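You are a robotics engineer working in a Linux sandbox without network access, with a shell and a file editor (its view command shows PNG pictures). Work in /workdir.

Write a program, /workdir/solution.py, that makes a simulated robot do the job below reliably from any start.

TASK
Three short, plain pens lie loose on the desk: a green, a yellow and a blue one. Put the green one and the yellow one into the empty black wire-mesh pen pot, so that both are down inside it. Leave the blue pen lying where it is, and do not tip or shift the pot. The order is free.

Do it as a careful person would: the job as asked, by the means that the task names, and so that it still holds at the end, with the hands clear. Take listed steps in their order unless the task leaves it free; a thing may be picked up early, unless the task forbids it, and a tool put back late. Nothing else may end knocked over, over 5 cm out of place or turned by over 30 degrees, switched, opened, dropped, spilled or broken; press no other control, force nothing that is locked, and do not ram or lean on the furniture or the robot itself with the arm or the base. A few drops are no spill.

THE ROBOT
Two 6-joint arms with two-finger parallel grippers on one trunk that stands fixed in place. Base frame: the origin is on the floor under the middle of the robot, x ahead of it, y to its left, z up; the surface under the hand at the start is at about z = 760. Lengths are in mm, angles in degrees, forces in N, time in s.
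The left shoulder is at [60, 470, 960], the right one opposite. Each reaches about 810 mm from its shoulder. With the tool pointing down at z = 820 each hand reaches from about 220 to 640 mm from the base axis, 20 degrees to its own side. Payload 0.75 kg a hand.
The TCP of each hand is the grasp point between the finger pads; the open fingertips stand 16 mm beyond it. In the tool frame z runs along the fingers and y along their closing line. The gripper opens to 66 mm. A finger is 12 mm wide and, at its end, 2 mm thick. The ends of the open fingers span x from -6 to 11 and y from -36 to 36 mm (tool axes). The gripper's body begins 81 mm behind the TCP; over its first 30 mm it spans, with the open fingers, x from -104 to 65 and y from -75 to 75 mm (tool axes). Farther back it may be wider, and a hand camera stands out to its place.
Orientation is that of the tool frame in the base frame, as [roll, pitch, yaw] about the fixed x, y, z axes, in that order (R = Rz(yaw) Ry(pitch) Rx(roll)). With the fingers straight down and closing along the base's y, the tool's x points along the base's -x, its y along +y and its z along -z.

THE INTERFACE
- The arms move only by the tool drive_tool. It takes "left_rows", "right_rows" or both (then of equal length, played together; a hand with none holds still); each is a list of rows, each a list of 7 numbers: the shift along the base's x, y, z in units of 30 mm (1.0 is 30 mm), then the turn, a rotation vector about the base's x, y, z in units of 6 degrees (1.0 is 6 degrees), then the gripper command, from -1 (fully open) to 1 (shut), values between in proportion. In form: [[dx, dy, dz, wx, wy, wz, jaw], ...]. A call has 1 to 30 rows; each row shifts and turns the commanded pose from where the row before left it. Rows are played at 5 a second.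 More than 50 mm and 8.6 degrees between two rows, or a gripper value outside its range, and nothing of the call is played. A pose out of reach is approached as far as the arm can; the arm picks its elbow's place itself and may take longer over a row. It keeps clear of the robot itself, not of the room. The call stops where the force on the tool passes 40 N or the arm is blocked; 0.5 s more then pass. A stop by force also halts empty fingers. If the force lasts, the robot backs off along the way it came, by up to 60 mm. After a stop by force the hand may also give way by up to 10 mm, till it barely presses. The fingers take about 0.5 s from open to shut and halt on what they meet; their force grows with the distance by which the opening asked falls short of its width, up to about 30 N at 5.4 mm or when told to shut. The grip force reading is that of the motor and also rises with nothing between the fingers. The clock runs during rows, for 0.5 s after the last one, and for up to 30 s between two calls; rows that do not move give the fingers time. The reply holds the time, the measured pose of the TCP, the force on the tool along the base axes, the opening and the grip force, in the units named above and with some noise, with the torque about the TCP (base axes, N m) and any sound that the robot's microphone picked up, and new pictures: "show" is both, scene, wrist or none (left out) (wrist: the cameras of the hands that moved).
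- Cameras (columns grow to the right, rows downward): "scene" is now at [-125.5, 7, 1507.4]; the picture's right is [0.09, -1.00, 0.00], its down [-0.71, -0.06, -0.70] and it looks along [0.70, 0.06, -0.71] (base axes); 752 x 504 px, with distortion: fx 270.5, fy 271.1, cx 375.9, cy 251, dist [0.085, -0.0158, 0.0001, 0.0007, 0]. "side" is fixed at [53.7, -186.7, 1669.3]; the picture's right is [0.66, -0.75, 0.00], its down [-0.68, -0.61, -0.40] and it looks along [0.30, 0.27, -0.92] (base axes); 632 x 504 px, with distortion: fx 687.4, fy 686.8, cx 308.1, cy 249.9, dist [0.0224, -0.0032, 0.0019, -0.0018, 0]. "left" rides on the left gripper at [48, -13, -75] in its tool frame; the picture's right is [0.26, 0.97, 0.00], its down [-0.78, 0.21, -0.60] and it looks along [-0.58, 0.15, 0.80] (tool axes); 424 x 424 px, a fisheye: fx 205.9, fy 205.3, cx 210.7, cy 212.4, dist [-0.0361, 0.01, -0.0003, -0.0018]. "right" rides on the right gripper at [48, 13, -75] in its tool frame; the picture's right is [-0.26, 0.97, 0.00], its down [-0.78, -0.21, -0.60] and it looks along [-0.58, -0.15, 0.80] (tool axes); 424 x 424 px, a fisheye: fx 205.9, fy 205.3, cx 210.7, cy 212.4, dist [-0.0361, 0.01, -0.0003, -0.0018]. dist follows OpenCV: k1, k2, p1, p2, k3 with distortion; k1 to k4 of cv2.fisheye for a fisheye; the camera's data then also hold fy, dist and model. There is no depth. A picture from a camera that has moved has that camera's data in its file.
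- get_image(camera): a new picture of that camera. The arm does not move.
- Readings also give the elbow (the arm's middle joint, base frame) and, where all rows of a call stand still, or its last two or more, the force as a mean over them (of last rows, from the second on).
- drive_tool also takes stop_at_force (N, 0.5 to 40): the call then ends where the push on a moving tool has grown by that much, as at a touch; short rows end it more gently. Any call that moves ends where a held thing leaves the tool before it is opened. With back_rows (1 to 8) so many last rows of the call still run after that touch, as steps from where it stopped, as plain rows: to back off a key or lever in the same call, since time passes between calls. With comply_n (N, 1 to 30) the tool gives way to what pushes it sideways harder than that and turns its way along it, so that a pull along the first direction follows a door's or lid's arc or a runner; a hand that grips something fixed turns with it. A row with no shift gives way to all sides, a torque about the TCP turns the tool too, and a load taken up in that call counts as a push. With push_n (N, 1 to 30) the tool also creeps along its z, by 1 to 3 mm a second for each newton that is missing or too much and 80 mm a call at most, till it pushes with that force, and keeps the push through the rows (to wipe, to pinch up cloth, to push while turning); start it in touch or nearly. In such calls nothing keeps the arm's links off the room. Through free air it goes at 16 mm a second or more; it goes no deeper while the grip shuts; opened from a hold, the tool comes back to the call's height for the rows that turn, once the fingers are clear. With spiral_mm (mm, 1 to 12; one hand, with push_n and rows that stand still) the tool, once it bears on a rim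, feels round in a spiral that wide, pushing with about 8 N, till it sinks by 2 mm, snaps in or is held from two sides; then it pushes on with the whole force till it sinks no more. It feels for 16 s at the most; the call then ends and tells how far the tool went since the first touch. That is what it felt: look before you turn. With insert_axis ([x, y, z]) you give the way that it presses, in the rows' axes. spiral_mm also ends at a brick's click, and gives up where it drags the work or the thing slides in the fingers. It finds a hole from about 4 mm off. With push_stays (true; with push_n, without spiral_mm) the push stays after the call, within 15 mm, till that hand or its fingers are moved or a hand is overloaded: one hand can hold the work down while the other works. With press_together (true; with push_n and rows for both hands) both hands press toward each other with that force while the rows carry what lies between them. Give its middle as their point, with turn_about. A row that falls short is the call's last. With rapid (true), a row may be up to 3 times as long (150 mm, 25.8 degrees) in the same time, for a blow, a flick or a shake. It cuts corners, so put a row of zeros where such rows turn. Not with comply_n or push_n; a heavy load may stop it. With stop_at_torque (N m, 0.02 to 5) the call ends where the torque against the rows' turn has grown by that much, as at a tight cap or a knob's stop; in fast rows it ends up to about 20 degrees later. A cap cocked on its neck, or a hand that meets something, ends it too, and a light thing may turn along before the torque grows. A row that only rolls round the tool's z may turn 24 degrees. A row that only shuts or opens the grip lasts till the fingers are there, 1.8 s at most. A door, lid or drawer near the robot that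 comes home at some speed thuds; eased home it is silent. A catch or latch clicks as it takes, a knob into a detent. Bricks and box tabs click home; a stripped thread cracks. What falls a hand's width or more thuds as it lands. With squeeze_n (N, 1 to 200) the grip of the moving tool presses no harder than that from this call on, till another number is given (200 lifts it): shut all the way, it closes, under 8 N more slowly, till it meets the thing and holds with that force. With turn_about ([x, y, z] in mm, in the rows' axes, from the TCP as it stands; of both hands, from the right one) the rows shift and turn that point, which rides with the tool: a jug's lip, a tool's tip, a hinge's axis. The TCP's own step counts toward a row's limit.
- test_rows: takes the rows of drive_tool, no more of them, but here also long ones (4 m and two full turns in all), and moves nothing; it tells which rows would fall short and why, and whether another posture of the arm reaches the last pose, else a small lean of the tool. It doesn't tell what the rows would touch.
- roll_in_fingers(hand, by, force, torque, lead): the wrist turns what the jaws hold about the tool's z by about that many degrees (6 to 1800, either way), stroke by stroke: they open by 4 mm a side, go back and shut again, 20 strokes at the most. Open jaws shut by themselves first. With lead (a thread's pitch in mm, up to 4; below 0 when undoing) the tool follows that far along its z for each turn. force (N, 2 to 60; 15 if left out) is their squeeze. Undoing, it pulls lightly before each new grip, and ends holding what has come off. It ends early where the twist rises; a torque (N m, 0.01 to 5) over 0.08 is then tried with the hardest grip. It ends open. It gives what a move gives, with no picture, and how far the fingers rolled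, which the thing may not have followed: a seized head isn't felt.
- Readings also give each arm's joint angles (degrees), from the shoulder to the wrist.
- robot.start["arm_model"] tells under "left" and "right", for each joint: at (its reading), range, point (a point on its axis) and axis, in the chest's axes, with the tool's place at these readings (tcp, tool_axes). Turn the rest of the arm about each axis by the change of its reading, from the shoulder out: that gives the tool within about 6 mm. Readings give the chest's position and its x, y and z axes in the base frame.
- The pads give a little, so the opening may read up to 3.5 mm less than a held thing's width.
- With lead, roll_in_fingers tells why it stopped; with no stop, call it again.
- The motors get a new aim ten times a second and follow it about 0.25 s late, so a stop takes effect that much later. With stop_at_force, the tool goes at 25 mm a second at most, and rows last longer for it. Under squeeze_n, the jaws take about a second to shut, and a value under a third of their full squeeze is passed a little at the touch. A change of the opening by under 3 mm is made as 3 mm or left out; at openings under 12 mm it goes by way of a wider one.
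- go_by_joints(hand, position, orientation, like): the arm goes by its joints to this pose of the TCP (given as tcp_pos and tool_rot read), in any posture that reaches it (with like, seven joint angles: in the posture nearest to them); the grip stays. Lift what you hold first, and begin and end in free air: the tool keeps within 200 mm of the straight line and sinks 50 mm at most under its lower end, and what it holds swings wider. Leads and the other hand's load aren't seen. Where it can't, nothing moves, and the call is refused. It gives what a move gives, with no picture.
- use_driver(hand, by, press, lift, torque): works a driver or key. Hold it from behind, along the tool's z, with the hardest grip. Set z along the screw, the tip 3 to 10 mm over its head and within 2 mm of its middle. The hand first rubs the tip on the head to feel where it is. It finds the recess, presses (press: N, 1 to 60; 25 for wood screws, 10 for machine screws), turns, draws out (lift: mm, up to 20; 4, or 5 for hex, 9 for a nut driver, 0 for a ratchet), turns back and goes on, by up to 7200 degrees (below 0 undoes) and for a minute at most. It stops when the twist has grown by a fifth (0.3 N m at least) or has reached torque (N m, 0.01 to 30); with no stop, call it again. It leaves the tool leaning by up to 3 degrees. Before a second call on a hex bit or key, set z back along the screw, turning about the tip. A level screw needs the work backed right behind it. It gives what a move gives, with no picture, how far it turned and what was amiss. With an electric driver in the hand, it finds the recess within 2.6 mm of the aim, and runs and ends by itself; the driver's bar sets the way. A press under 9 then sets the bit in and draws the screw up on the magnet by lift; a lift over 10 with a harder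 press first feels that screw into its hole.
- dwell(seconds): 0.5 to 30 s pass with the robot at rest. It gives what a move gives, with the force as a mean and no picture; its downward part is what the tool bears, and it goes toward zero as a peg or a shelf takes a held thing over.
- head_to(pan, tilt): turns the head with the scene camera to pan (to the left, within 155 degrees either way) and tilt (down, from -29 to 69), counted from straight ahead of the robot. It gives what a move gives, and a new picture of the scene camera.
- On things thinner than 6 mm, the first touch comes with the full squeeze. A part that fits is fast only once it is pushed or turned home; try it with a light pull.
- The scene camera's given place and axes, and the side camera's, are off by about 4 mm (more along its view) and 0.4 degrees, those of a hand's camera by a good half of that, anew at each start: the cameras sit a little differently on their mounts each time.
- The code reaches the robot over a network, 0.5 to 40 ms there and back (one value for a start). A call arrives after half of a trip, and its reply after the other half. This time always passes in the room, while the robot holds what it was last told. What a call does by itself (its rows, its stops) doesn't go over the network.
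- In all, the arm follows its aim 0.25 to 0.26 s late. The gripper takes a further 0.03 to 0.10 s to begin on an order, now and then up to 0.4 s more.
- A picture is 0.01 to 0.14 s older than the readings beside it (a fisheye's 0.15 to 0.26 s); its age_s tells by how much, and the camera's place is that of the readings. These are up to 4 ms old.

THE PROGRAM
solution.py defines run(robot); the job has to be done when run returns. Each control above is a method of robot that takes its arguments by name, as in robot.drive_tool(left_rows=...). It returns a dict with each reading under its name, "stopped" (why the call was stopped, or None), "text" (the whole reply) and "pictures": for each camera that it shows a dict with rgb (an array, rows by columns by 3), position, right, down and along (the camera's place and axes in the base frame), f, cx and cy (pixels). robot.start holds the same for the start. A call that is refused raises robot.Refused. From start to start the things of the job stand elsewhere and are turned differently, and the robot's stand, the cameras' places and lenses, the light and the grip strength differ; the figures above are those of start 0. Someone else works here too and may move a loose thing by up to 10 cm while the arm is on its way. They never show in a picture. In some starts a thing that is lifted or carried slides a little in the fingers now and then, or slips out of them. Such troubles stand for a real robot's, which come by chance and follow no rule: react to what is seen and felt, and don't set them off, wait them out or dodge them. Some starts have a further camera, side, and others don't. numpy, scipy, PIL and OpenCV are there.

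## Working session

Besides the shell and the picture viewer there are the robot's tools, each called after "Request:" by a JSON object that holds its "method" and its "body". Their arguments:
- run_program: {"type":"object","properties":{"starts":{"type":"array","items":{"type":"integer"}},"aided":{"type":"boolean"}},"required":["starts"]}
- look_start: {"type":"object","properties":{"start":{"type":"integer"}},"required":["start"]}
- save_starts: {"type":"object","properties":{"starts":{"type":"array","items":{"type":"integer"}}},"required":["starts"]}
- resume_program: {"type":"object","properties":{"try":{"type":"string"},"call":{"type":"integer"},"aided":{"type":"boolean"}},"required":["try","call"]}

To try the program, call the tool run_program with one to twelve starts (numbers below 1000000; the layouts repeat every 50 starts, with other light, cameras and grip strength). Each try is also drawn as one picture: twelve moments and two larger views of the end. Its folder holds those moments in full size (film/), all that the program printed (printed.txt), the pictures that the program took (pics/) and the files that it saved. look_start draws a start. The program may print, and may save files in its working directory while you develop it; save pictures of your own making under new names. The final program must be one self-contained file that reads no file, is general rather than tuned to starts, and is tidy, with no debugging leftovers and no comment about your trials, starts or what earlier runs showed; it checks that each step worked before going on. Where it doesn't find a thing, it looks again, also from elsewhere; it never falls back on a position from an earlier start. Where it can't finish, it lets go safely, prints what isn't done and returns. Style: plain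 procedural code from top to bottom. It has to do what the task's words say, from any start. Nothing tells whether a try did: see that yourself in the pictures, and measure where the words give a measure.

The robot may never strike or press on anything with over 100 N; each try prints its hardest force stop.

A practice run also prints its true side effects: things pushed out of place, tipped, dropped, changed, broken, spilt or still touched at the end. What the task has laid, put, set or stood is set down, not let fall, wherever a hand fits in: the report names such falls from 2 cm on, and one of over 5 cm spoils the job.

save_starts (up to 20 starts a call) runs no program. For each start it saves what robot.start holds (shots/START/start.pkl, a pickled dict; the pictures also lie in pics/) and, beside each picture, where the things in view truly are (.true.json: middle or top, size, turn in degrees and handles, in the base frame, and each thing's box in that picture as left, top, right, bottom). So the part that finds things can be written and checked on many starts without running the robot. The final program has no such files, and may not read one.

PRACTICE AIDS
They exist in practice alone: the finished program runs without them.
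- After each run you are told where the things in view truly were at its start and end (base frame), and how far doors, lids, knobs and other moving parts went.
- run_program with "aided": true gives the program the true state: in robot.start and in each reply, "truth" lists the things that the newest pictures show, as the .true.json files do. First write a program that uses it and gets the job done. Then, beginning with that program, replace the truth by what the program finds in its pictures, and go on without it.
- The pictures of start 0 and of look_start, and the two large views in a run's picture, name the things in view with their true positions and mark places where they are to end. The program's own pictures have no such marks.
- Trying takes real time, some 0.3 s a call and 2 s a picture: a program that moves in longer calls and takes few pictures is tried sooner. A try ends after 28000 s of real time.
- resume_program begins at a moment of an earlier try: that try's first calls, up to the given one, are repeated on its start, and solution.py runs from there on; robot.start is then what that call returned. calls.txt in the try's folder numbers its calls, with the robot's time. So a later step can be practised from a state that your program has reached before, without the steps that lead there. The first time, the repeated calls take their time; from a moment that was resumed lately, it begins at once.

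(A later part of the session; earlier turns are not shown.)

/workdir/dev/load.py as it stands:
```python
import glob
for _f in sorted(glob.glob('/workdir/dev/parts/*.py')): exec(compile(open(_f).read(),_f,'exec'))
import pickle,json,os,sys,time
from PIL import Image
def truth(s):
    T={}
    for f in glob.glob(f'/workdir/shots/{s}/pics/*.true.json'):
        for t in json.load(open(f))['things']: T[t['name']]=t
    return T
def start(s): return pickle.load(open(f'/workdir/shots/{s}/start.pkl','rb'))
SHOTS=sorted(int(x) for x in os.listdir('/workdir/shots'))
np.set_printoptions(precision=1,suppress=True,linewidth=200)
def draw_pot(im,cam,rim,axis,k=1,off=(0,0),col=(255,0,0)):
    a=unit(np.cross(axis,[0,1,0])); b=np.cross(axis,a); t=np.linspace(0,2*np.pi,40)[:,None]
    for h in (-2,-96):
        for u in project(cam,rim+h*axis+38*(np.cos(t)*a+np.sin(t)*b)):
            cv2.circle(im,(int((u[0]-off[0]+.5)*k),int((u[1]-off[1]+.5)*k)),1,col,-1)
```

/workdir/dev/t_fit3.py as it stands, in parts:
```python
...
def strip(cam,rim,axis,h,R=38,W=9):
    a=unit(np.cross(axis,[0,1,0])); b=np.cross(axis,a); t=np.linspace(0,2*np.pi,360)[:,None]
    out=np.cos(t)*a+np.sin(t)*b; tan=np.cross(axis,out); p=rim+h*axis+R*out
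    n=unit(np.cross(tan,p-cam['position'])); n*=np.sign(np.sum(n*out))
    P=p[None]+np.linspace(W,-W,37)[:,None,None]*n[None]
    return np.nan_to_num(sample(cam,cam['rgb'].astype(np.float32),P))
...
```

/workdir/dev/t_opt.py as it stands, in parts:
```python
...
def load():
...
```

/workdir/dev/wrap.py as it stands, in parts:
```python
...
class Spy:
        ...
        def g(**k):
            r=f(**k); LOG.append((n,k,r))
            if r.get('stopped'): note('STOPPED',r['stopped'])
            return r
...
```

```bash
cd /workdir; python3 dev/summ.py 029 | cut -c1-200; for s in runs/029_*; do echo == $s; grep "again\|grip\|STOP\|TROUB\|tip\|ROUND" $s/notes.txt | cut -c1-110 | uniq -w 8; done
```

```text
029_start52 pot(387,57) d0.0 gIN yIN blue d0 | w5.3 rel30/7 w5.3 rel15/6
029_start67 pot(387,5) d0.0 gIN yIN blue d0 | w5.5 rel15/8 w5.0 T:right arm stopped: r5 held thing left tool;  w5.2 rel20/9
029_start155 pot(399,99) d0.0 gIN yIN blue d0 | w5.4 rel35/11 T:green pen isn't seen where it was T:green pen isn't seen where it was T:green pen isn't seen where it was w5.1 rel15/6 T:green pen isn't
029_start163 pot(320,-90) d0.0 gIN yIN blue d0 | w5.3 rel30/8 w5.3 rel15/7
029_start252 pot(387,57) d0.0 gIN yIN blue d0 | w5.3 rel30/8 w5.3 rel15/7
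029_start302 pot(387,57) d0.0 gIN yIN blue d0 | w5.4 rel35/12 w5.4 rel15/7
== runs/029_start155
ROUND 0
again inset=9.0 tilt=38.0 yaw=0.0 roll=0.0 cost=0.0 gap=58.88 colour=green
   grip 5.4 32.9
   tip 0.39 42.0
ROUND 1
again inset=7.0 tilt=32.0 yaw=-20.0 roll=-8.0 cost=14.93 gap=17.42 colour=yellow
ROUND 2
TROUBLE the green pen isn't seen where it was
ROUND 3
again inset=6.0 tilt=32.0 yaw=-30.0 roll=-8.0 cost=20.84 gap=16.87 colour=yellow
ROUND 4
TROUBLE the green pen isn't seen where it was
ROUND 5
again inset=7.0 tilt=38.0 yaw=-20.0 roll=-8.0 cost=20.01 gap=14.16 colour=yellow
ROUND 6
TROUBLE the green pen isn't seen where it was
ROUND 7
again inset=8.0 tilt=32.0 yaw=-10.0 roll=-8.0 cost=24.29 gap=8.47 colour=yellow
   grip 5.1 33.2
   tip 0.62 46.0
ROUND 8
TROUBLE the green pen isn't seen where it was
ROUND 9
== runs/029_start163
ROUND 0
again inset=6.0 tilt=26.0 yaw=30.0 roll=8.0 cost=20.61 gap=18.64 colour=green
ROUND 1
again inset=9.0 tilt=38.0 yaw=0.0 roll=0.0 cost=0.48 gap=16.03 colour=yellow
   grip 5.3 27.6
   tip 0.62 40.0
ROUND 2
again inset=8.0 tilt=38.0 yaw=10.0 roll=8.0 cost=8.89 gap=37.82 colour=green
   grip 5.3 27.3
   tip 0.38 47.0
ROUND 3
== runs/029_start252
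ROUND 0
again inset=9.0 tilt=38.0 yaw=0.0 roll=0.0 cost=0.23 gap=62.77 colour=green
   grip 5.3 32.8
   tip 0.43 40.0
ROUND 1
again inset=6.0 tilt=32.0 yaw=-30.0 roll=-8.0 cost=25.5 gap=14.16 colour=yellow
ROUND 2
again inset=6.0 tilt=38.0 yaw=-30.0 roll=-8.0 cost=24.99 gap=15.74 colour=yellow
ROUND 3
again inset=9.0 tilt=38.0 yaw=0.0 roll=-8.0 cost=7.26 gap=13.71 colour=yellow
   grip 5.3 33.5
   tip 0.6 44.0
ROUND 4
== runs/029_start302
ROUND 0
again inset=9.0 tilt=38.0 yaw=0.0 roll=0.0 cost=0.3 gap=63.7 colour=green
   grip 5.4 20.1
   tip 0.39 44.0
ROUND 1
again inset=6.0 tilt=32.0 yaw=-30.0 roll=-8.0 cost=24.75 gap=14.59 colour=yellow
ROUND 2
again inset=6.0 tilt=38.0 yaw=-30.0 roll=-8.0 cost=25.57 gap=16.75 colour=yellow
ROUND 3
again inset=7.0 tilt=32.0 yaw=-20.0 roll=-8.0 cost=30.74 gap=8.9 colour=yellow
ROUND 4
again inset=7.0 tilt=38.0 yaw=-20.0 roll=-8.0 cost=31.55 gap=8.76 colour=yellow
ROUND 5
again inset=7.0 tilt=38.0 yaw=-20.0 roll=-8.0 cost=39.43 gap=6.03 colour=yellow
ROUND 6
again inset=9.0 tilt=38.0 yaw=0.0 roll=-8.0 cost=32.43 gap=3.64 colour=yellow
   grip 5.4 19.8
   tip 0.59 44.0
ROUND 7
== runs/029_start52
ROUND 0
again inset=9.0 tilt=38.0 yaw=0.0 roll=0.0 cost=0.64 gap=66.34 colour=green
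   grip 5.3 33.3
   tip 0.42 38.0
ROUND 1
again inset=6.0 tilt=32.0 yaw=-30.0 roll=-8.0 cost=25.25 gap=14.78 colour=yellow
ROUND 2
again inset=7.0 tilt=38.0 yaw=-20.0 roll=-8.0 cost=14.2 gap=19.59 colour=yellow
ROUND 3
again inset=8.0 tilt=38.0 yaw=-10.0 roll=-8.0 cost=7.65 gap=18.05 colour=yellow
   grip 5.3 32.8
   tip 0.59 44.0
ROUND 4
== runs/029_start67
ROUND 0
again inset=7.0 tilt=38.0 yaw=20.0 roll=-8.0 cost=22.17 gap=10.17 colour=green
STOPPED stopped in row 3 (right hand): the held thing left the tool; the commanded pose is now the measured on
ROUND 1
again inset=8.0 tilt=38.0 yaw=10.0 roll=0.0 cost=2.15 gap=63.91 colour=yellow
   grip 5.5 30.3
   tip 0.62 48.0
ROUND 2
again inset=8.0 tilt=38.0 yaw=10.0 roll=8.0 cost=8.89 gap=31.44 colour=green
   grip 5.0 30.0
STOPPED stopped in row 5 (right hand): the held thing left the tool; the commanded pose is now the measured on
TROUBLE the right arm stopped: stopped in row 5 (right hand): the held thing left the tool; the commanded pose
ROUND 3
again inset=8.0 tilt=38.0 yaw=10.0 roll=0.0 cost=3.73 gap=19.78 colour=green
   grip 5.2 30.2
   tip 0.42 48.0
ROUND 4
```

```bash
cd /workdir; cat > dev/t_sw.py <<'E'
exec(open('/workdir/dev/load.py').read())
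import glob
for run in sys.argv[1:]:
  for d in sorted(glob.glob(f'/workdir/runs/{run}*')):
    L=pickle.load(open(d+'/log.pkl','rb')); print(d[-12:]); g=None; on=False
    for n,k,r in L:
        if n=='note':
            if k[0]=='again': g=k[1]
            if str(k[0]).strip()=='eased' and abs(g['yaw'])>15: on=True; out=[]
            if k[0] in('ROUND','shut') and on: on=False; print('  ',int(g['tilt']),int(g['yaw']),int(g['roll']),*out)
        elif on and n=='drive_tool':
            h='left' if 'left_rows' in k else 'right'
            T={t['name']:t for t in r.get('truth') or []}.get(g['colour']+' mini pen')
            if T and len(out)<9 and abs(np.array(k[h+'_rows'])[:,:3].sum(0)).max()<1.0:
                a=T['yaw']+90; e=np.array(T['centre'][:2])-40*np.array([np.cos(np.radians(a)),np.sin(np.radians(a))])
                out.append('w%.0f:%d(%d,%d)'%(r[h+'_grip_width'],a,*e))
E
python3 dev/t_sw.py 028 029
```

```text
028_start113
   26 30 8 w17:20(361,-181) w14:20(361,-181) w11:23(361,-182) w6:48(364,-184) w5:49(363,-185)
028_start117
   38 20 -8 w17:20(412,-83) w14:20(412,-83) w10:19(411,-82) w7:41(414,-84) w5:40(415,-84)
s/028_start2
   32 -30 -8 w17:-20(412,133) w14:-20(411,131) w10:-22(411,132) w11:-44(414,132) w6:-50(417,134) w5:-50(416,135)
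028_start202
   32 -30 -8 w17:-20(412,132) w14:-20(411,131) w11:-20(410,131) w7:-34(411,133) w7:-43(413,134) w12:-43(413,134) w5:-47(414,134)
028_start252
   32 -30 -8 w17:-20(411,131) w14:-19(411,131) w10:-21(410,130) w7:-47(413,133) w7:-47(413,133) w4:-47(412,133)
/028_start52
   32 -30 -8 w17:-20(412,133) w14:-20(411,131) w10:-28(412,133) w6:-50(414,135) w5:-50(415,134)
/028_start67
   38 20 -8 w17:20(412,-83) w14:20(412,-83) w9:19(412,-82) w6:40(415,-84) w5:40(415,-84)
029_start155
   32 -20 -8 w17:-20(412,183) w13:-19(411,181) w10:-19(411,180) w8:-19(410,179) w22:-19(410,178) w22:-19(410,178)
   32 -30 -8 w17:-19(410,178) w14:-18(408,176) w10:-24(408,176) w7:-32(410,176) w22:-33(410,176) w22:-33(410,176)
   38 -20 -8 w17:-33(410,176) w13:-33(410,176) w10:-31(408,174) w7:-34(408,174) w22:-35(409,174) w22:-35(409,174)
029_start163
   26 30 8 w17:19(361,-183) w13:19(361,-182) w10:26(361,-182) w6:50(364,-183) w22:50(363,-183) w22:50(363,-183)
029_start252
   32 -30 -8 w17:-17(408,128) w13:-17(408,128) w10:-30(410,130) w7:-31(410,130) w22:-31(410,130) w22:-31(410,130)
   38 -30 -8 w17:-31(410,130) w13:-30(409,129) w10:-44(411,128) w7:-56(412,129) w21:-56(412,129) w22:-56(412,129)
029_start302
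   32 -30 -8 w17:-19(410,128) w14:-19(410,128) w10:-19(409,128) w8:-26(410,128) w22:-26(410,128) w22:-26(410,128)
   38 -30 -8 w17:-26(410,128) w13:-25(408,126) w10:-27(407,126) w8:-31(407,125) w22:-31(407,125) w22:-31(407,125)
   32 -20 -8 w17:-31(407,125) w14:-30(407,125) w10:149(475,82) w7:144(472,75) w22:144(472,75) w22:144(472,75)
   38 -20 -8 w17:144(472,75) w13:145(471,75) w10:145(470,73) w8:140(466,68) w21:140(467,69) w22:140(467,69)
   38 -20 -8 w17:140(467,69) w14:140(467,69) w10:140(466,68) w6:125(454,55) w22:125(454,55) w22:125(454,55)
/029_start52
   32 -30 -8 w17:-19(411,133) w14:-19(411,131) w10:-21(410,130) w7:-34(411,132) w22:-36(412,132) w22:-36(412,132)
   38 -20 -8 w17:-36(412,132) w13:-36(412,132) w10:-36(411,132) w7:-50(413,132) w22:-50(413,132) w22:-50(413,132)
/029_start67
   38 20 -8 w17:20(412,-83) w14:20(412,-83) w10:20(411,-81) w6:41(414,-84) w6:41(415,-83) w22:41(416,-85)
```

```bash
cd /workdir && cat dev/parts/10_const.py dev/parts/20_cam.py dev/parts/25_pen.py dev/parts/30_pot.py
```

```text
"""Put the green and the yellow pen into the wire-mesh pen pot.

The fingers fit only a little way into the pot. So each pen is taken by one end
with the hand at a slant, turned to hang down, lowered until its free end is
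just over the pot's floor, and let go there. The head camera tells roughly where
things are; the cameras on the hands confirm them and guide every close move.

Lengths are in mm, angles in degrees, places in the base frame unless noted.
"""
import itertools

import cv2
import numpy as np
from scipy.spatial.transform import Rotation

WANTED = ("green", "yellow")
ROUNDS = 14   # how often a pen may be gone for, in all

UP = np.array([0.0, 0.0, 1.0])
DESK_Z = 760.0
DESK_AREA = ((210.0, 640.0), (-440.0, 440.0))   # the x and y range that is searched
PEN_LENGTH, PEN_RADIUS = 80.0, 3.5
POT_HEIGHT, POT_RADIUS, MESH_RADIUS = 98.0, 40.0, 39.0
PEN_Z, RIM_Z = DESK_Z + PEN_RADIUS, DESK_Z + POT_HEIGHT
LEANING_PEN_Z = DESK_Z + 23.0   # where a pen that leans in the pot crosses the pot's axis

CARRY_Z = RIM_Z + 100.0   # the pinch's height at which a hanging pen clears the pot
PICK_OPENING, RELEASE_OPENING = 22.0, 13.0
RIM_GAP = 9.0   # kept between the fingers and the middle of the rim


class Trouble(Exception):
    """A step didn't work; the message says what was seen or felt."""


# ---------------------------------------------------------------- pictures

def unit(v):
    return v / (np.linalg.norm(v, axis=-1, keepdims=True) + 1e-12)


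def level(angle):
    """The horizontal unit vector with this heading."""
    a = np.radians(angle)
    return np.stack([np.cos(a), np.sin(a), np.zeros_like(a)], axis=-1)


def heading_of(v):
    return np.degrees(np.arctan2(v[1], v[0]))


def apart(a, b):
    """The distance between places, seen from above."""
    return np.linalg.norm((a - b)[..., :2], axis=-1)


def around(point, reach):
    return (point[0] - reach, point[0] + reach), (point[1] - reach, point[1] + reach)


def grid_over(area, step, z):
    (x0, x1), (y0, y1) = area
    x, y = np.meshgrid(np.arange(x0, x1, step), np.arange(y0, y1, step), indexing="ij")
    return np.stack([x, y, np.full_like(x, z)], axis=-1)


def project(cam, points):
    """Pixels of points in a picture."""
    q = (points - cam["position"]) @ np.array([cam["right"], cam["down"], cam["along"]]).T
    x, y, z = q[..., 0], q[..., 1], q[..., 2]
    k = cam.get("dist", np.zeros(5))
    if cam.get("model") == "fisheye":
        r = np.hypot(x, y) + 1e-9
        angle = np.minimum(np.arctan2(r, z), 1.4)
        s = angle * np.polyval([k[3], k[2], k[1], k[0], 1.0], angle ** 2) / r
        a, b = x * s, y * s
    else:
        x, y = x / np.maximum(z, 1.0), y / np.maximum(z, 1.0)
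        r2 = np.minimum(x * x + y * y, 3.0)
        s = np.polyval([k[4], k[1], k[0], 1.0], r2)
        a = x * s + 2 * k[2] * x * y + k[3] * (r2 + 2 * x * x)
        b = y * s + 2 * k[3] * x * y + k[2] * (r2 + 2 * y * y)
    return np.stack([cam["cx"] + cam["f"] * a, cam["cy"] + cam.get("fy", cam["f"]) * b], axis=-1)


def sample(cam, image, points):
    """Values of an image at a 2-D array of points; NaN where the camera doesn't see them."""
    uv = project(cam, points).astype(np.float32)
    values = cv2.remap(image, uv, None, cv2.INTER_LINEAR, borderValue=(np.nan,) * 4)
    if cam.get("model") == "fisheye":
        values[np.hypot(uv[..., 0] - cam["cx"], uv[..., 1] - cam["cy"]) > 0.495 * len(image)] = np.nan
    return values


def shade_of(cam, gap):
    """Log brightness, blurred to suit samples that lie gap pixels from an edge."""
    grey = cam["rgb"].astype(np.float32).mean(axis=2)
    return cv2.GaussianBlur(np.log(grey + 8.0), (0, 0), 0.55 * gap)


def across_line(cam, points, tangent):
    """At points of a line: the direction that crosses it in the picture, and a pixel's size."""
    sight = points - cam["position"]
    return unit(np.cross(tangent, sight)), np.linalg.norm(sight, axis=-1, keepdims=True) / cam["f"]


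def edge_contrast(cam, shade, points, tangent, outward, gap):
    """How much brighter it is gap pixels from a line on its outward side than on the other."""
    normal, pixel = across_line(cam, points, tangent)
    step = gap * pixel * normal * np.sign(np.sum(normal * outward, axis=-1, keepdims=True))
    return sample(cam, shade, points + step) - sample(cam, shade, points - step)


def climb(scores_of, guesses, spread, per_pixel, gaps):
    """The parameters near the guesses that score best, and their score; evolved from coarse to fine."""
    random, kept = np.random.default_rng(0), 200
    tries = random.normal(np.repeat(guesses, 3000 // len(guesses), axis=0), spread)
    for gap in gaps:
        scores = scores_of(tries, gap)
        for _ in range(22):
            order = np.argsort(-scores)[:kept]
            a, b, c = tries[random.choice(order, (3, kept))]
            new = random.normal(a + random.uniform(0.1, 0.8, (kept, 1)) * (b - c), gap / 4 * np.array(per_pixel))
            tries, scores = np.vstack([tries[order], new]), np.r_[scores[order], scores_of(new, gap)]
    return tries[np.argsort(-scores)[:10]].mean(axis=0), float(scores.max())


# ---------------------------------------------------------------- seeing a pen

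def tint_of(cam, colour):
    """How strongly each pixel has this pen's colour, whatever the light: about 0 to 1."""
    rgb = cv2.GaussianBlur(cam["rgb"].astype(np.float32), (0, 0), 0.6)
    bright = rgb.mean(axis=2)
    plain = (bright > 25) & (bright < 200) & (np.ptp(rgb, axis=2) < 0.6 * bright)
    if plain.any():
        rgb /= np.median(rgb[plain] / bright[plain][:, None], axis=0)
    r, g, b = rgb[..., 0], rgb[..., 1], rgb[..., 2]
    excess = {"green": g - np.maximum(r, 0.7 * b + 0.3 * r),
              "yellow": np.minimum(r, g) - b - 0.5 * np.maximum(g - r, 0.0),
              "blue": b - np.maximum(r, g)}[colour]
    return np.maximum(excess, 0.0) / (rgb.max(axis=2) + 25.0)


def search_pen(cam, tint, area):
    """The middle, heading and score of the best pen-shaped streak of colour on the desk."""
    step, margin = 2.0, 60.0
    (x0, x1), (y0, y1) = area
    grid = grid_over(((x0 - margin, x1 + margin), (y0 - margin, y1 + margin)), step, PEN_Z)
    top = np.nan_to_num(sample(cam, tint, grid))
    x, y = np.meshgrid(*[np.arange(-margin, margin + 1, step)] * 2, indexing="ij")
    inner = (slice(int(margin / step), -int(margin / step)),) * 2
    best = (grid[0, 0], 0.0, -1.0)
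    for angle in np.arange(0.0, 180.0, 6.0):
        c, s, _ = level(angle)
        along, across = x * c + y * s, y * c - x * s

        def mean(a0, a1, b0, b1):
            box = ((along >= a0) & (along <= a1) & (across >= b0) & (across <= b1)).astype(np.float32)
            return cv2.filter2D(top, -1, box / box.sum())[inner]

        body = np.minimum(mean(-34, 0, -2.5, 2.5), mean(0, 34, -2.5, 2.5))
        beside = np.maximum(mean(-40, 40, 9, 20), mean(-40, 40, -20, -9))
        beyond = np.maximum(mean(48, 60, -3, 3), mean(-60, -48, -3, 3))
        score = body - 2 * beside - beyond
        if score.max() > best[2]:
            best = (grid[inner].reshape(-1, 3)[score.argmax()], angle, float(score.max()))
    return best


def trace_pen(cam, tint, middle, angle):
    """The blunt and the pointed end of the streak near a rough middle and heading, or None."""
    along, across = np.arange(-70.0, 70.1, 0.5), np.arange(-9.0, 9.1, 0.5)
    for _ in range(3):
        d, n = level(angle), level(angle + 90.0)
        strip = np.nan_to_num(sample(cam, tint, middle + along[:, None, None] * d + across[:, None] * n))
        core = cv2.blur(strip[:, np.abs(across) <= 4].max(axis=1)[:, None], (1, 3))
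        strength = np.median(core[np.abs(along) < 30])
        on = cv2.morphologyEx((core > 0.5 * strength).astype(np.uint8), cv2.MORPH_CLOSE, np.ones((17, 1)))
        runs = cv2.connectedComponents(on)[1][:, 0]
        if strength <= 0 or on.sum() < 40:
            return None
        run = runs == 1 + np.argmax(np.bincount(runs)[1:])
        weight = np.maximum(strip[run] - 0.4 * strength, 0.0) + 1e-6
        mass = weight.sum(axis=1)
        slope, offset = np.polyfit(along[run], weight @ across / mass, 1, w=np.sqrt(mass))
        ends = np.array([middle + a * d + (offset + slope * a) * n for a in along[run][[0, -1]]])
        middle, angle = ends.mean(axis=0), heading_of(ends[1] - ends[0])
    width = np.sum(strip[run] > 0.5 * strip[run].max(axis=1, keepdims=True), axis=1)
    return ends if width[1:9].sum() > width[-9:-1].sum() else ends[::-1]


def lying_pen(cam, colour, area):
    """The ends of as much of this pen as the picture shows on the desk in the area, or None."""
    tint = tint_of(cam, colour)
    middle, angle, score = search_pen(cam, tint, area)
    ends = trace_pen(cam, tint, middle, angle) if score > 0.15 else None
    note('   pen', colour, score, None if ends is None else (ends[0], apart(*ends), heading_of(ends[1] - ends[0])))
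    return ends


def is_whole(ends):
    return ends is not None and 0.78 * PEN_LENGTH < apart(*ends) < 1.15 * PEN_LENGTH


def pen_in_pot(cam, colour, rim):
    """Whether a picture from above shows this pen's colour over the pot's floor."""
    floor = grid_over(around(rim, POT_RADIUS), 1.0, rim[2] - POT_HEIGHT + PEN_RADIUS)
    tint = np.nan_to_num(sample(cam, tint_of(cam, colour), floor))
    note('   inside', colour, [int(np.sum((tint > t) & (apart(floor, rim) < POT_RADIUS - 8.0))) for t in (0.06, 0.09, 0.12, 0.16, 0.2)])
    return np.sum((tint > 0.12) & (apart(floor, rim) < POT_RADIUS - 8.0)) > 50


# ---------------------------------------------------------------- seeing the pot

# The upright faces of the hoops at the pot's rim and foot: radius, and top and
# bottom counted from the rim. The camera sees the outer face on the near side only.
INNER_FACES = ((37.5, 0.0, -7.0), (38.0, -88.5, -95.0))
OUTER_FACES = ((40.0, 0.0, -7.0), (41.0, -88.5, -98.0))


def pot_scores(cam, middles, axes, gap):
    """How well pots with these middles and axes fit a picture, from -1 to 1.

    The hoops' faces are darker than what borders them, and the mesh is darker
    than the desk along its two flanks.
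    """
    shade = shade_of(cam, gap)
    if "fingers" in cam:
        shade[cam["fingers"]] = np.nan
    axes = axes[:, None]
    rims = middles[:, None] + POT_HEIGHT / 2 * axes
    view = cam["position"] - rims
    toward = view - np.sum(view * axes, axis=-1, keepdims=True) * axes
    flank = np.arccos(np.minimum(MESH_RADIUS / np.linalg.norm(toward, axis=-1, keepdims=True), 1.0))
    toward = unit(toward)
    across = np.cross(axes, toward)
    far = np.pi + (np.pi - flank) * np.linspace(-0.9, 0.9, 20)[:, None]
    near = flank * np.linspace(-0.85, 0.85, 10)[:, None]

    contrasts, weights = [], []
    for angle, faces in ((far, INNER_FACES), (near, OUTER_FACES)):
        out = np.cos(angle) * toward + np.sin(angle) * across
        for radius, top, bottom in faces:
            points = rims + (top + bottom) / 2 * axes + radius * out
            normal, pixel = across_line(cam, points, np.cross(axes, out))
            half = np.abs(np.sum(normal * axes, axis=-1, keepdims=True)) * (top - bottom) / 2
            for way in (normal, -normal):
                contrasts.append(sample(cam, shade, points + (half + gap * pixel) * way)
                                 - sample(cam, shade, points + np.maximum(half - gap * pixel, 0.0) * way))
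                weights.append(np.tanh(half / pixel)[..., 0])
    for angle in (flank, -flank):
        out = np.cos(angle) * toward + np.sin(angle) * across
        points = rims + np.linspace(-14.0, -82.0, 10)[:, None] * axes + MESH_RADIUS * out
        contrasts.append(edge_contrast(cam, shade, points, axes, out, gap))
        weights.append(np.ones(points.shape[:2]))
    votes, weights = np.tanh(np.hstack(contrasts) / 0.1), np.hstack(weights)
    seen = np.sum(weights * np.isfinite(votes), axis=1)
    return np.nansum(weights * votes, axis=1) / np.maximum(seen, 0.9 * weights.sum(axis=1))


def search_pot(cam, area, slant):
    """The rim's centre, axis and score of the best fit in the area; slant: how far the view may lean."""
    height, slope = DESK_Z + POT_HEIGHT / 2, np.radians(slant)

    def scores_of(tries, gap):
        strays = np.sum((tries[:, 3:] / slope) ** 2, axis=1) + ((tries[:, 2] - height) / 9.0) ** 2
        return pot_scores(cam, tries[:, :3], unit(np.c_[tries[:, 3:], np.ones(len(tries))]), gap) - 0.01 * strays

    middles = grid_over(area, 5.0, height).reshape(-1, 3)
    upright = np.c_[middles, np.zeros((len(middles), 2))]
    gap = float(np.clip(4.0 * cam["f"] / np.linalg.norm(middles.mean(axis=0) - cam["position"]), 1.3, 4.0))
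    scores = np.concatenate([scores_of(part, gap) for part in np.array_split(upright, len(upright) // 3000 + 1)])
    best, score = climb(scores_of, upright[np.argsort(-scores)[:100]], [4.0, 4.0, 7.0, slope, slope],
                        [1.0, 1.0, 2.0, slope / 4, slope / 4], (max(0.7 * gap, 1.3), 1.3))
    axis = unit(np.r_[best[3:], 1.0])
    return best[:3] + POT_HEIGHT / 2 * axis, axis, score


def pot_in_view(cam, rim):
    """Whether a pot in this place would show nearly whole in a hand's picture."""
    hoops = rim + POT_RADIUS * level(np.arange(0.0, 360.0, 18.0)) - np.array([0.0, POT_HEIGHT])[:, None, None] * UP
    return np.mean(sample(cam, cam["fingers"].astype(np.float32), hoops) == 0.0) > 0.9
```

```bash
cd /workdir && cat dev/parts/40_shape.py dev/parts/50_move.py dev/parts/55_look.py
```

```text
# ---------------------------------------------------------------- the hand's shape and reach

# Where the fingertips hold a pen, in the tool frame. The hand's shape is counted from there.
PINCH = np.array([0.0, 0.0, 13.0])
FINGER_OUTLINE = np.array([[15.0, 14.4, -25.0], [9.3, 2.5, 3.0], [9.3, 0.1, 3.0],
                           [0.1, 0.1, 3.0], [-4.3, 1.3, -8.0]])   # a shut fingertip, as its camera sees it


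def tool_rotation(heading, tilt, roll=0.0):
    """The hand's camera on the heading's side, the fingers tilted toward it, then rolled about it."""
    return Rotation.from_euler("ZXY", [heading, roll, -tilt], degrees=True) * Rotation.from_euler("x", np.pi)


def finger_points(opening):
    back = np.arange(0.0, 92.0, 3.0)
    middle = np.interp(back, [0, 65], [3.4, 1.5])
    wide = np.interp(back, [0, 50, 62, 75], [5.3, 20.4, 29, 25])
    thick = opening / 2 + np.interp(back, [0, 50, 60], [1.8, 24.2, 28])
    return np.vstack([np.c_[middle + a * wide, b * thick, 3.0 - back] for a in (-1, 0, 1) for b in (-1, 0, 1)])


def hand_points(opening):
    """Points on the fingers, their rail, the camera and the handle."""
    points = [finger_points(opening)]
    for low, high in (([-30, -72, -125], [30, 72, -94]),
                      ([36, -24, -101], [65, 24, -79]),
                      ([-104, -25, -138], [-40, 25, -94])):
        edges = [np.linspace(a, b, int((b - a) / 14) + 2) for a, b in zip(low, high)]
        points.append(np.stack(np.meshgrid(*edges), axis=-1).reshape(-1, 3))
    return np.vstack(points)


def new_arm(start, hand):
    """What the program keeps about one arm."""
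    model = start["arm_model"][hand]
    shoulder, elbow, wrist = np.array(model["point"])[[1, 3, 5]]
    side = 1.0 if hand == "left" else -1.0
    return {"hand": hand,
            "side": side,
            "camera": np.array([48.0, -13.0 * side, -75.0]) - PINCH,
            "shoulder": shoulder + start["chest position"],
            "links": np.linalg.norm([elbow - shoulder, wrist - elbow, model["tcp"] - wrist], axis=1),
            "lead": np.zeros(6),           # -1 to 1 a joint: the way in which it last moved
            "lean": Rotation.identity(),   # from the tool's rotation as read to the one as seen
            "doubt": 4.0,                  # how far that lean may still be off
            "mount": np.zeros(3),          # from the camera's place as given to the one as seen
            "jaw": -1.0,
            "tried": [],                   # tilt, yaw and roll of the grasps tried since the last good one
            "grasp": None,                 # set while a pen is held
            "reading": start}


def sight_line(arm, rotation):
    """The step from the pinch toward the hand's camera that gains 1 mm of height."""
    way = rotation.apply(arm["camera"])
    return way / way[2]


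def joints_for(arm, pinch, rotation):
    """Bearing, upper arm's slope from upright, elbow's bend and the three wrist angles."""
    upper, fore, hand = arm["links"]
    wrist = pinch - rotation.apply(PINCH + hand * UP) - arm["shoulder"]
    bend = np.arccos(np.clip((wrist @ wrist - upper ** 2 - fore ** 2) / (2 * upper * fore), -1.0, 1.0))
    bearing = np.arctan2(wrist[1], wrist[0])
    slope = np.arctan2(np.hypot(*wrist[:2]), wrist[2]) - np.arctan2(fore * np.sin(bend), upper + fore * np.cos(bend))
    forearm = Rotation.from_euler("ZY", [bearing, slope + bend])
    return np.degrees([bearing, slope, bend, *(forearm.inv() * rotation).as_euler("ZYZ")])


def pose_for(arm, joints):
    upper, fore, hand = arm["links"]
    first = Rotation.from_euler("ZY", joints[:2], degrees=True)
    second = first * Rotation.from_euler("Y", joints[2], degrees=True)
    rotation = second * Rotation.from_euler("ZYZ", joints[3:], degrees=True)
    wrist = arm["shoulder"] + first.apply(upper * UP) + second.apply(fore * UP)
    return wrist + rotation.apply(PINCH + hand * UP), rotation


def strain(arm, pinch, rotation):
    """0 for an easy posture, more near the ends of the joints' ranges, infinite beyond them.

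    The ranges stop short of a straight elbow or wrist, where the force readings go wild.
    """
    joints = joints_for(arm, pinch, arm["lean"].inv() * rotation)
    room = np.minimum(joints - [-120, -20, 28, -125, 10, -168], [120, 76, 150, 125, 120, 168] - joints)
    return np.inf if room.min() < 0 else 6.0 * np.sum(np.maximum(1.0 - room / [5, 12, 25, 15, 10, 10], 0.0) ** 2)


# ---------------------------------------------------------------- moving

FRICTION = np.array([0.12, 0.8, 0.3, 0.2, 0.15, 0.0])   # how far each joint trails its command


def tool_pose(arm):
    """The pinch and the tool's rotation."""
    reading, hand = arm["reading"], arm["hand"]
    rotation = Rotation.from_euler("xyz", reading[hand + "_tool_rot"], degrees=True)
    return reading[hand + "_tcp_pos"] + rotation.apply(PINCH), arm["lean"] * rotation


def opening_of(arm):
    return arm["reading"][arm["hand"] + "_grip_width"]


def holds_pen(arm):
    """Whether the shut fingers are as far apart as with a pen between them."""
    return 3.8 < opening_of(arm) < 2 * PEN_RADIUS


def play(robot, arm, rows):
    for first in range(0, len(rows), 30):
        part = [[float(v) for v in row] + [arm["jaw"]] for row in rows[first:first + 30]]
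        try:
            arm["reading"] = robot.drive_tool(**{arm["hand"] + "_rows": part})
        except robot.Refused as refusal:
            raise Trouble(f"a move of the {arm['hand']} arm was refused: {refusal}")
        if arm["reading"]["stopped"]:
            arm["lead"] = np.zeros(6)
            raise Trouble(f"the {arm['hand']} arm stopped: {arm['reading']['stopped']}")


def move(robot, arm, pinch, rotation=None, step=25.0):
    """Take the pinch along a straight line, with each joint's command leading by its friction."""
    here, now = tool_pose(arm)
    first = joints_for(arm, here, arm["lean"].inv() * now)
    last = joints_for(arm, pinch, arm["lean"].inv() * (now if rotation is None else rotation))
    turns = [pose_for(arm, first + t * (last - first))[1] for t in np.linspace(0.0, 1.0, 13)]
    sweep = 12 * max(np.degrees((b * a.inv()).magnitude()) for a, b in zip(turns, turns[1:]))
    count = int(max(np.linalg.norm(pinch - here) / step, sweep / 5.0)) + 1
    joints, rows = first, []
    command = pose_for(arm, first + FRICTION * arm["lead"])
    for t in np.arange(1, count + 1) / count:
        aim = joints_for(arm, here + t * (pinch - here), pose_for(arm, first + t * (last - first))[1])
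        arm["lead"] = np.clip(arm["lead"] + (aim - joints) / 0.06, -1.0, 1.0)
        point, turn = pose_for(arm, aim + FRICTION * arm["lead"])
        shift = point - turn.apply(PINCH) - command[0] + command[1].apply(PINCH)
        rows.append([*shift / 30.0, *(turn * command[1].inv()).as_rotvec(degrees=True) / 6.0])
        joints, command = aim, (point, turn)
    play(robot, arm, rows + [np.zeros(6)] * 2)


def settle(robot, arm, pinch, rotation, step, within):
    """Move, then correct until the readings are close to the aim."""
    for _ in range(4):
        move(robot, arm, pinch, rotation, step)
        miss = np.linalg.norm(tool_pose(arm)[0] - pinch)
        if miss < within:
            return
    if miss > within + 4.0:
        raise Trouble(f"the {arm['hand']} hand stays {miss:.0f} mm from its place")


def set_jaws(robot, arm, opening):
    arm["jaw"] = 1.0 - opening / 33.0
    try:
        play(robot, arm, np.zeros((4, 6)))
    except Trouble:   # a pen that shifts between the fingers ends the call early
        play(robot, arm, np.zeros((4, 6)))


def grip(robot, arm):
    """Shut the fingers; whether they hold a pen squarely and firmly. If not, they end open.

    Where they meet the pen askew their hold stays weak, so they take it anew.
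    """
    for reopened in (11.0, 11.0, PICK_OPENING):
        set_jaws(robot, arm, 0.0)
        note('   grip', opening_of(arm), arm["reading"][arm["hand"] + "_gripper_force"])
        if 4.6 < opening_of(arm) < 6.3 and arm["reading"][arm["hand"] + "_gripper_force"] > 12.0:
            return True
        set_jaws(robot, arm, reopened)
    return False


def touch_desk(robot, arm):
    """Sink along the line of sight until the fingertips rest on something, then ease off."""
    way, short = sight_line(arm, tool_pose(arm)[1]), []
    while tool_pose(arm)[0][2] > DESK_Z - 15.0 and len(short) < 25:
        before = tool_pose(arm)[0]
        move(robot, arm, before - 3.0 * way)
        short.append(3.0 - before[2] + tool_pose(arm)[0][2])
        note('   touch', tool_pose(arm)[0], arm['reading'][arm['hand'] + '_wrist_force'])
        if sum(short[-2:]) > 4.5 and arm["reading"][arm["hand"] + "_wrist_force"][2] > 10.0:
            play(robot, arm, [[0.0, 0.0, sum(short[-3:]) / 30.0, 0.0, 0.0, 0.0]])
            note('   eased', tool_pose(arm)[0], arm['reading'][arm['hand'] + '_wrist_force'])
            return
    raise Trouble(f"the {arm['hand']} hand doesn't feel the desk")


def rise(robot, arm):
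    """Straight up till the hand and its pen are higher than the pot; slowly at first."""
    for height, step in ((min(tool_pose(arm)[0][2] + 30.0, CARRY_Z), 10.0), (CARRY_Z, 25.0)):
        pinch = tool_pose(arm)[0]
        if pinch[2] < height - 10.0:
            move(robot, arm, np.r_[pinch[:2], height], step=step)


def park(robot, arm):
    """Out of the other hand's way and out of the head camera's view of the pot."""
    place = np.array([330.0, arm["side"] * 330.0, CARRY_Z + 30.0])
    if np.linalg.norm(tool_pose(arm)[0] - place) > 30.0:
        rise(robot, arm)
        move(robot, arm, place, tool_rotation(arm["side"] * 150.0, 0.0))


# ---------------------------------------------------------------- the hand's camera

def turn_view(cam, turn, pivot):
    cam["position"] = pivot + turn.apply(cam["position"] - pivot)
    for axis in ("right", "down", "along"):
        cam[axis] = turn.apply(cam[axis])


def look(robot, arm):
    """A picture of the hand's camera, with its place corrected and the fingers marked."""
    cam = dict(robot.get_image(camera=arm["hand"])["pictures"][arm["hand"]])
    pinch, rotation = tool_pose(arm)
    turn_view(cam, arm["lean"], pinch)
    cam["position"] = cam["position"] + rotation.apply(arm["mount"])
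    fingers = finger_points(opening_of(arm) + 3.0)
    outline = project(cam, pinch + rotation.apply(fingers[fingers[:, 2] > -55.0] + 1.5 * UP))
    mask = np.zeros(cam["rgb"].shape[:2], np.uint8)
    outline = np.vstack([outline, len(mask) * np.array([[-0.5, 1.0], [1.5, 1.0]])])
    cam["fingers"] = cv2.fillConvexPoly(mask, cv2.convexHull(outline.astype(np.int32)), 1) > 0
    return cam


def look_at(robot, arm, spot):
    """A picture of a spot on the desk from high above and a little aside; None if out of reach."""
    heading = heading_of(arm["shoulder"] - spot)
    for tilt in (22.0, 32.0, 42.0):
        rotation = tool_rotation(heading, -tilt)
        camera = np.r_[spot[:2], DESK_Z] + 280.0 * (UP + np.tan(np.radians(tilt - 2.0)) * level(heading))
        pinch = camera - rotation.apply(arm["camera"])
        if strain(arm, pinch, rotation) < np.inf:
            rise(robot, arm)
            move(robot, arm, pinch, rotation)
            return look(robot, arm)
    return None


def finger_scores(cam, pinch, rotation, opening, mounts, gap):
    """How well the dark fingertips fit a picture, with the camera shifted by each of mounts."""
    shade, votes = shade_of(cam, gap), []
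    for mirror in (1.0, -1.0):
        corners = pinch + rotation.apply((FINGER_OUTLINE + [0.0, opening / 2, 0.0]) * [1.0, mirror, 1.0])
        sights = unit(corners - cam["position"])
        for a, b, outward in zip(corners, corners[1:], sights - sights.mean(axis=0)):
            points = np.linspace(a, b, 10)[1:-1] - rotation.apply(mounts)[:, None]
            votes.append(np.tanh(edge_contrast(cam, shade, points, b - a, outward, gap) / 0.4))
    return np.nan_to_num(np.hstack(votes)).mean(axis=1)


def find_mount(robot, arm):
    """Measure where the camera sits on the hand, from the fingertips seen against the wall."""
    move(robot, arm, np.array([420.0, arm["side"] * 450.0, 1150.0]), tool_rotation(-arm["side"] * 150.0, -75.0))
    views = []
    for opening in (66.0, 40.0):
        set_jaws(robot, arm, opening)
        views.append((look(robot, arm), *tool_pose(arm), opening_of(arm)))
    mount, score = climb(lambda tries, gap: np.mean([finger_scores(*view, tries, gap) for view in views], axis=0),
                         np.zeros((1, 3)), [3.0] * 3, [0.4, 0.4, 0.8], (5.0, 2.5, 1.2))
    note('mount', arm['hand'], mount, score)
    if score > 0.45 and np.linalg.norm(mount) < 14.0:
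        arm["mount"] = mount
    set_jaws(robot, arm, PICK_OPENING)


def see_pot(arm, cam, area, least=0.45):
    """The rim's centre, or None. The pot stands upright, so its axis corrects the arm's lean."""
    rim, axis, score = search_pot(cam, area, arm["doubt"])
    note('   pot', rim, np.degrees(axis[:2]), score)
    if score < least:
        return None
    turn, pinch = Rotation.align_vectors([UP], [axis])[0], tool_pose(arm)[0]
    arm["lean"], arm["doubt"] = turn * arm["lean"], max(0.6 * arm["doubt"], 1.5)
    turn_view(cam, turn, pinch)
    return pinch + turn.apply(rim - pinch)


def see_tip(arm, cam):
    """Where the held pen's free end is in the tool frame. The pen can swing only between the fingers."""
    grasp = arm["grasp"]
    pinch, rotation = tool_pose(arm)
    slants = np.arange(10.0, 110.0)
    arc = (PEN_LENGTH - grasp["inset"] - 4.0) * level(slants)[:, [1, 2, 0]]
    band = arc[:, None] + np.linspace(-6.0, 6.0, 13)[:, None] * [0.0, 1.0, 0.0]
    tint = sample(cam, tint_of(cam, grasp["colour"]), pinch + rotation.apply(band.reshape(-1, 3)).reshape(band.shape))
    tint = np.nan_to_num(tint).max(axis=1)
    strength = np.median(tint[:15])
    gone = np.convolve(tint < 0.5 * strength, np.ones(4), "valid") == 4
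    note('   tip', strength, slants[gone.argmax()])
    if not holds_pen(arm) or strength < 0.08 or not gone.any():
        raise Trouble(f"the {grasp['colour']} pen isn't seen in the fingers")
    return (PEN_LENGTH - grasp["inset"]) * unit(arc[gone.argmax()])
```

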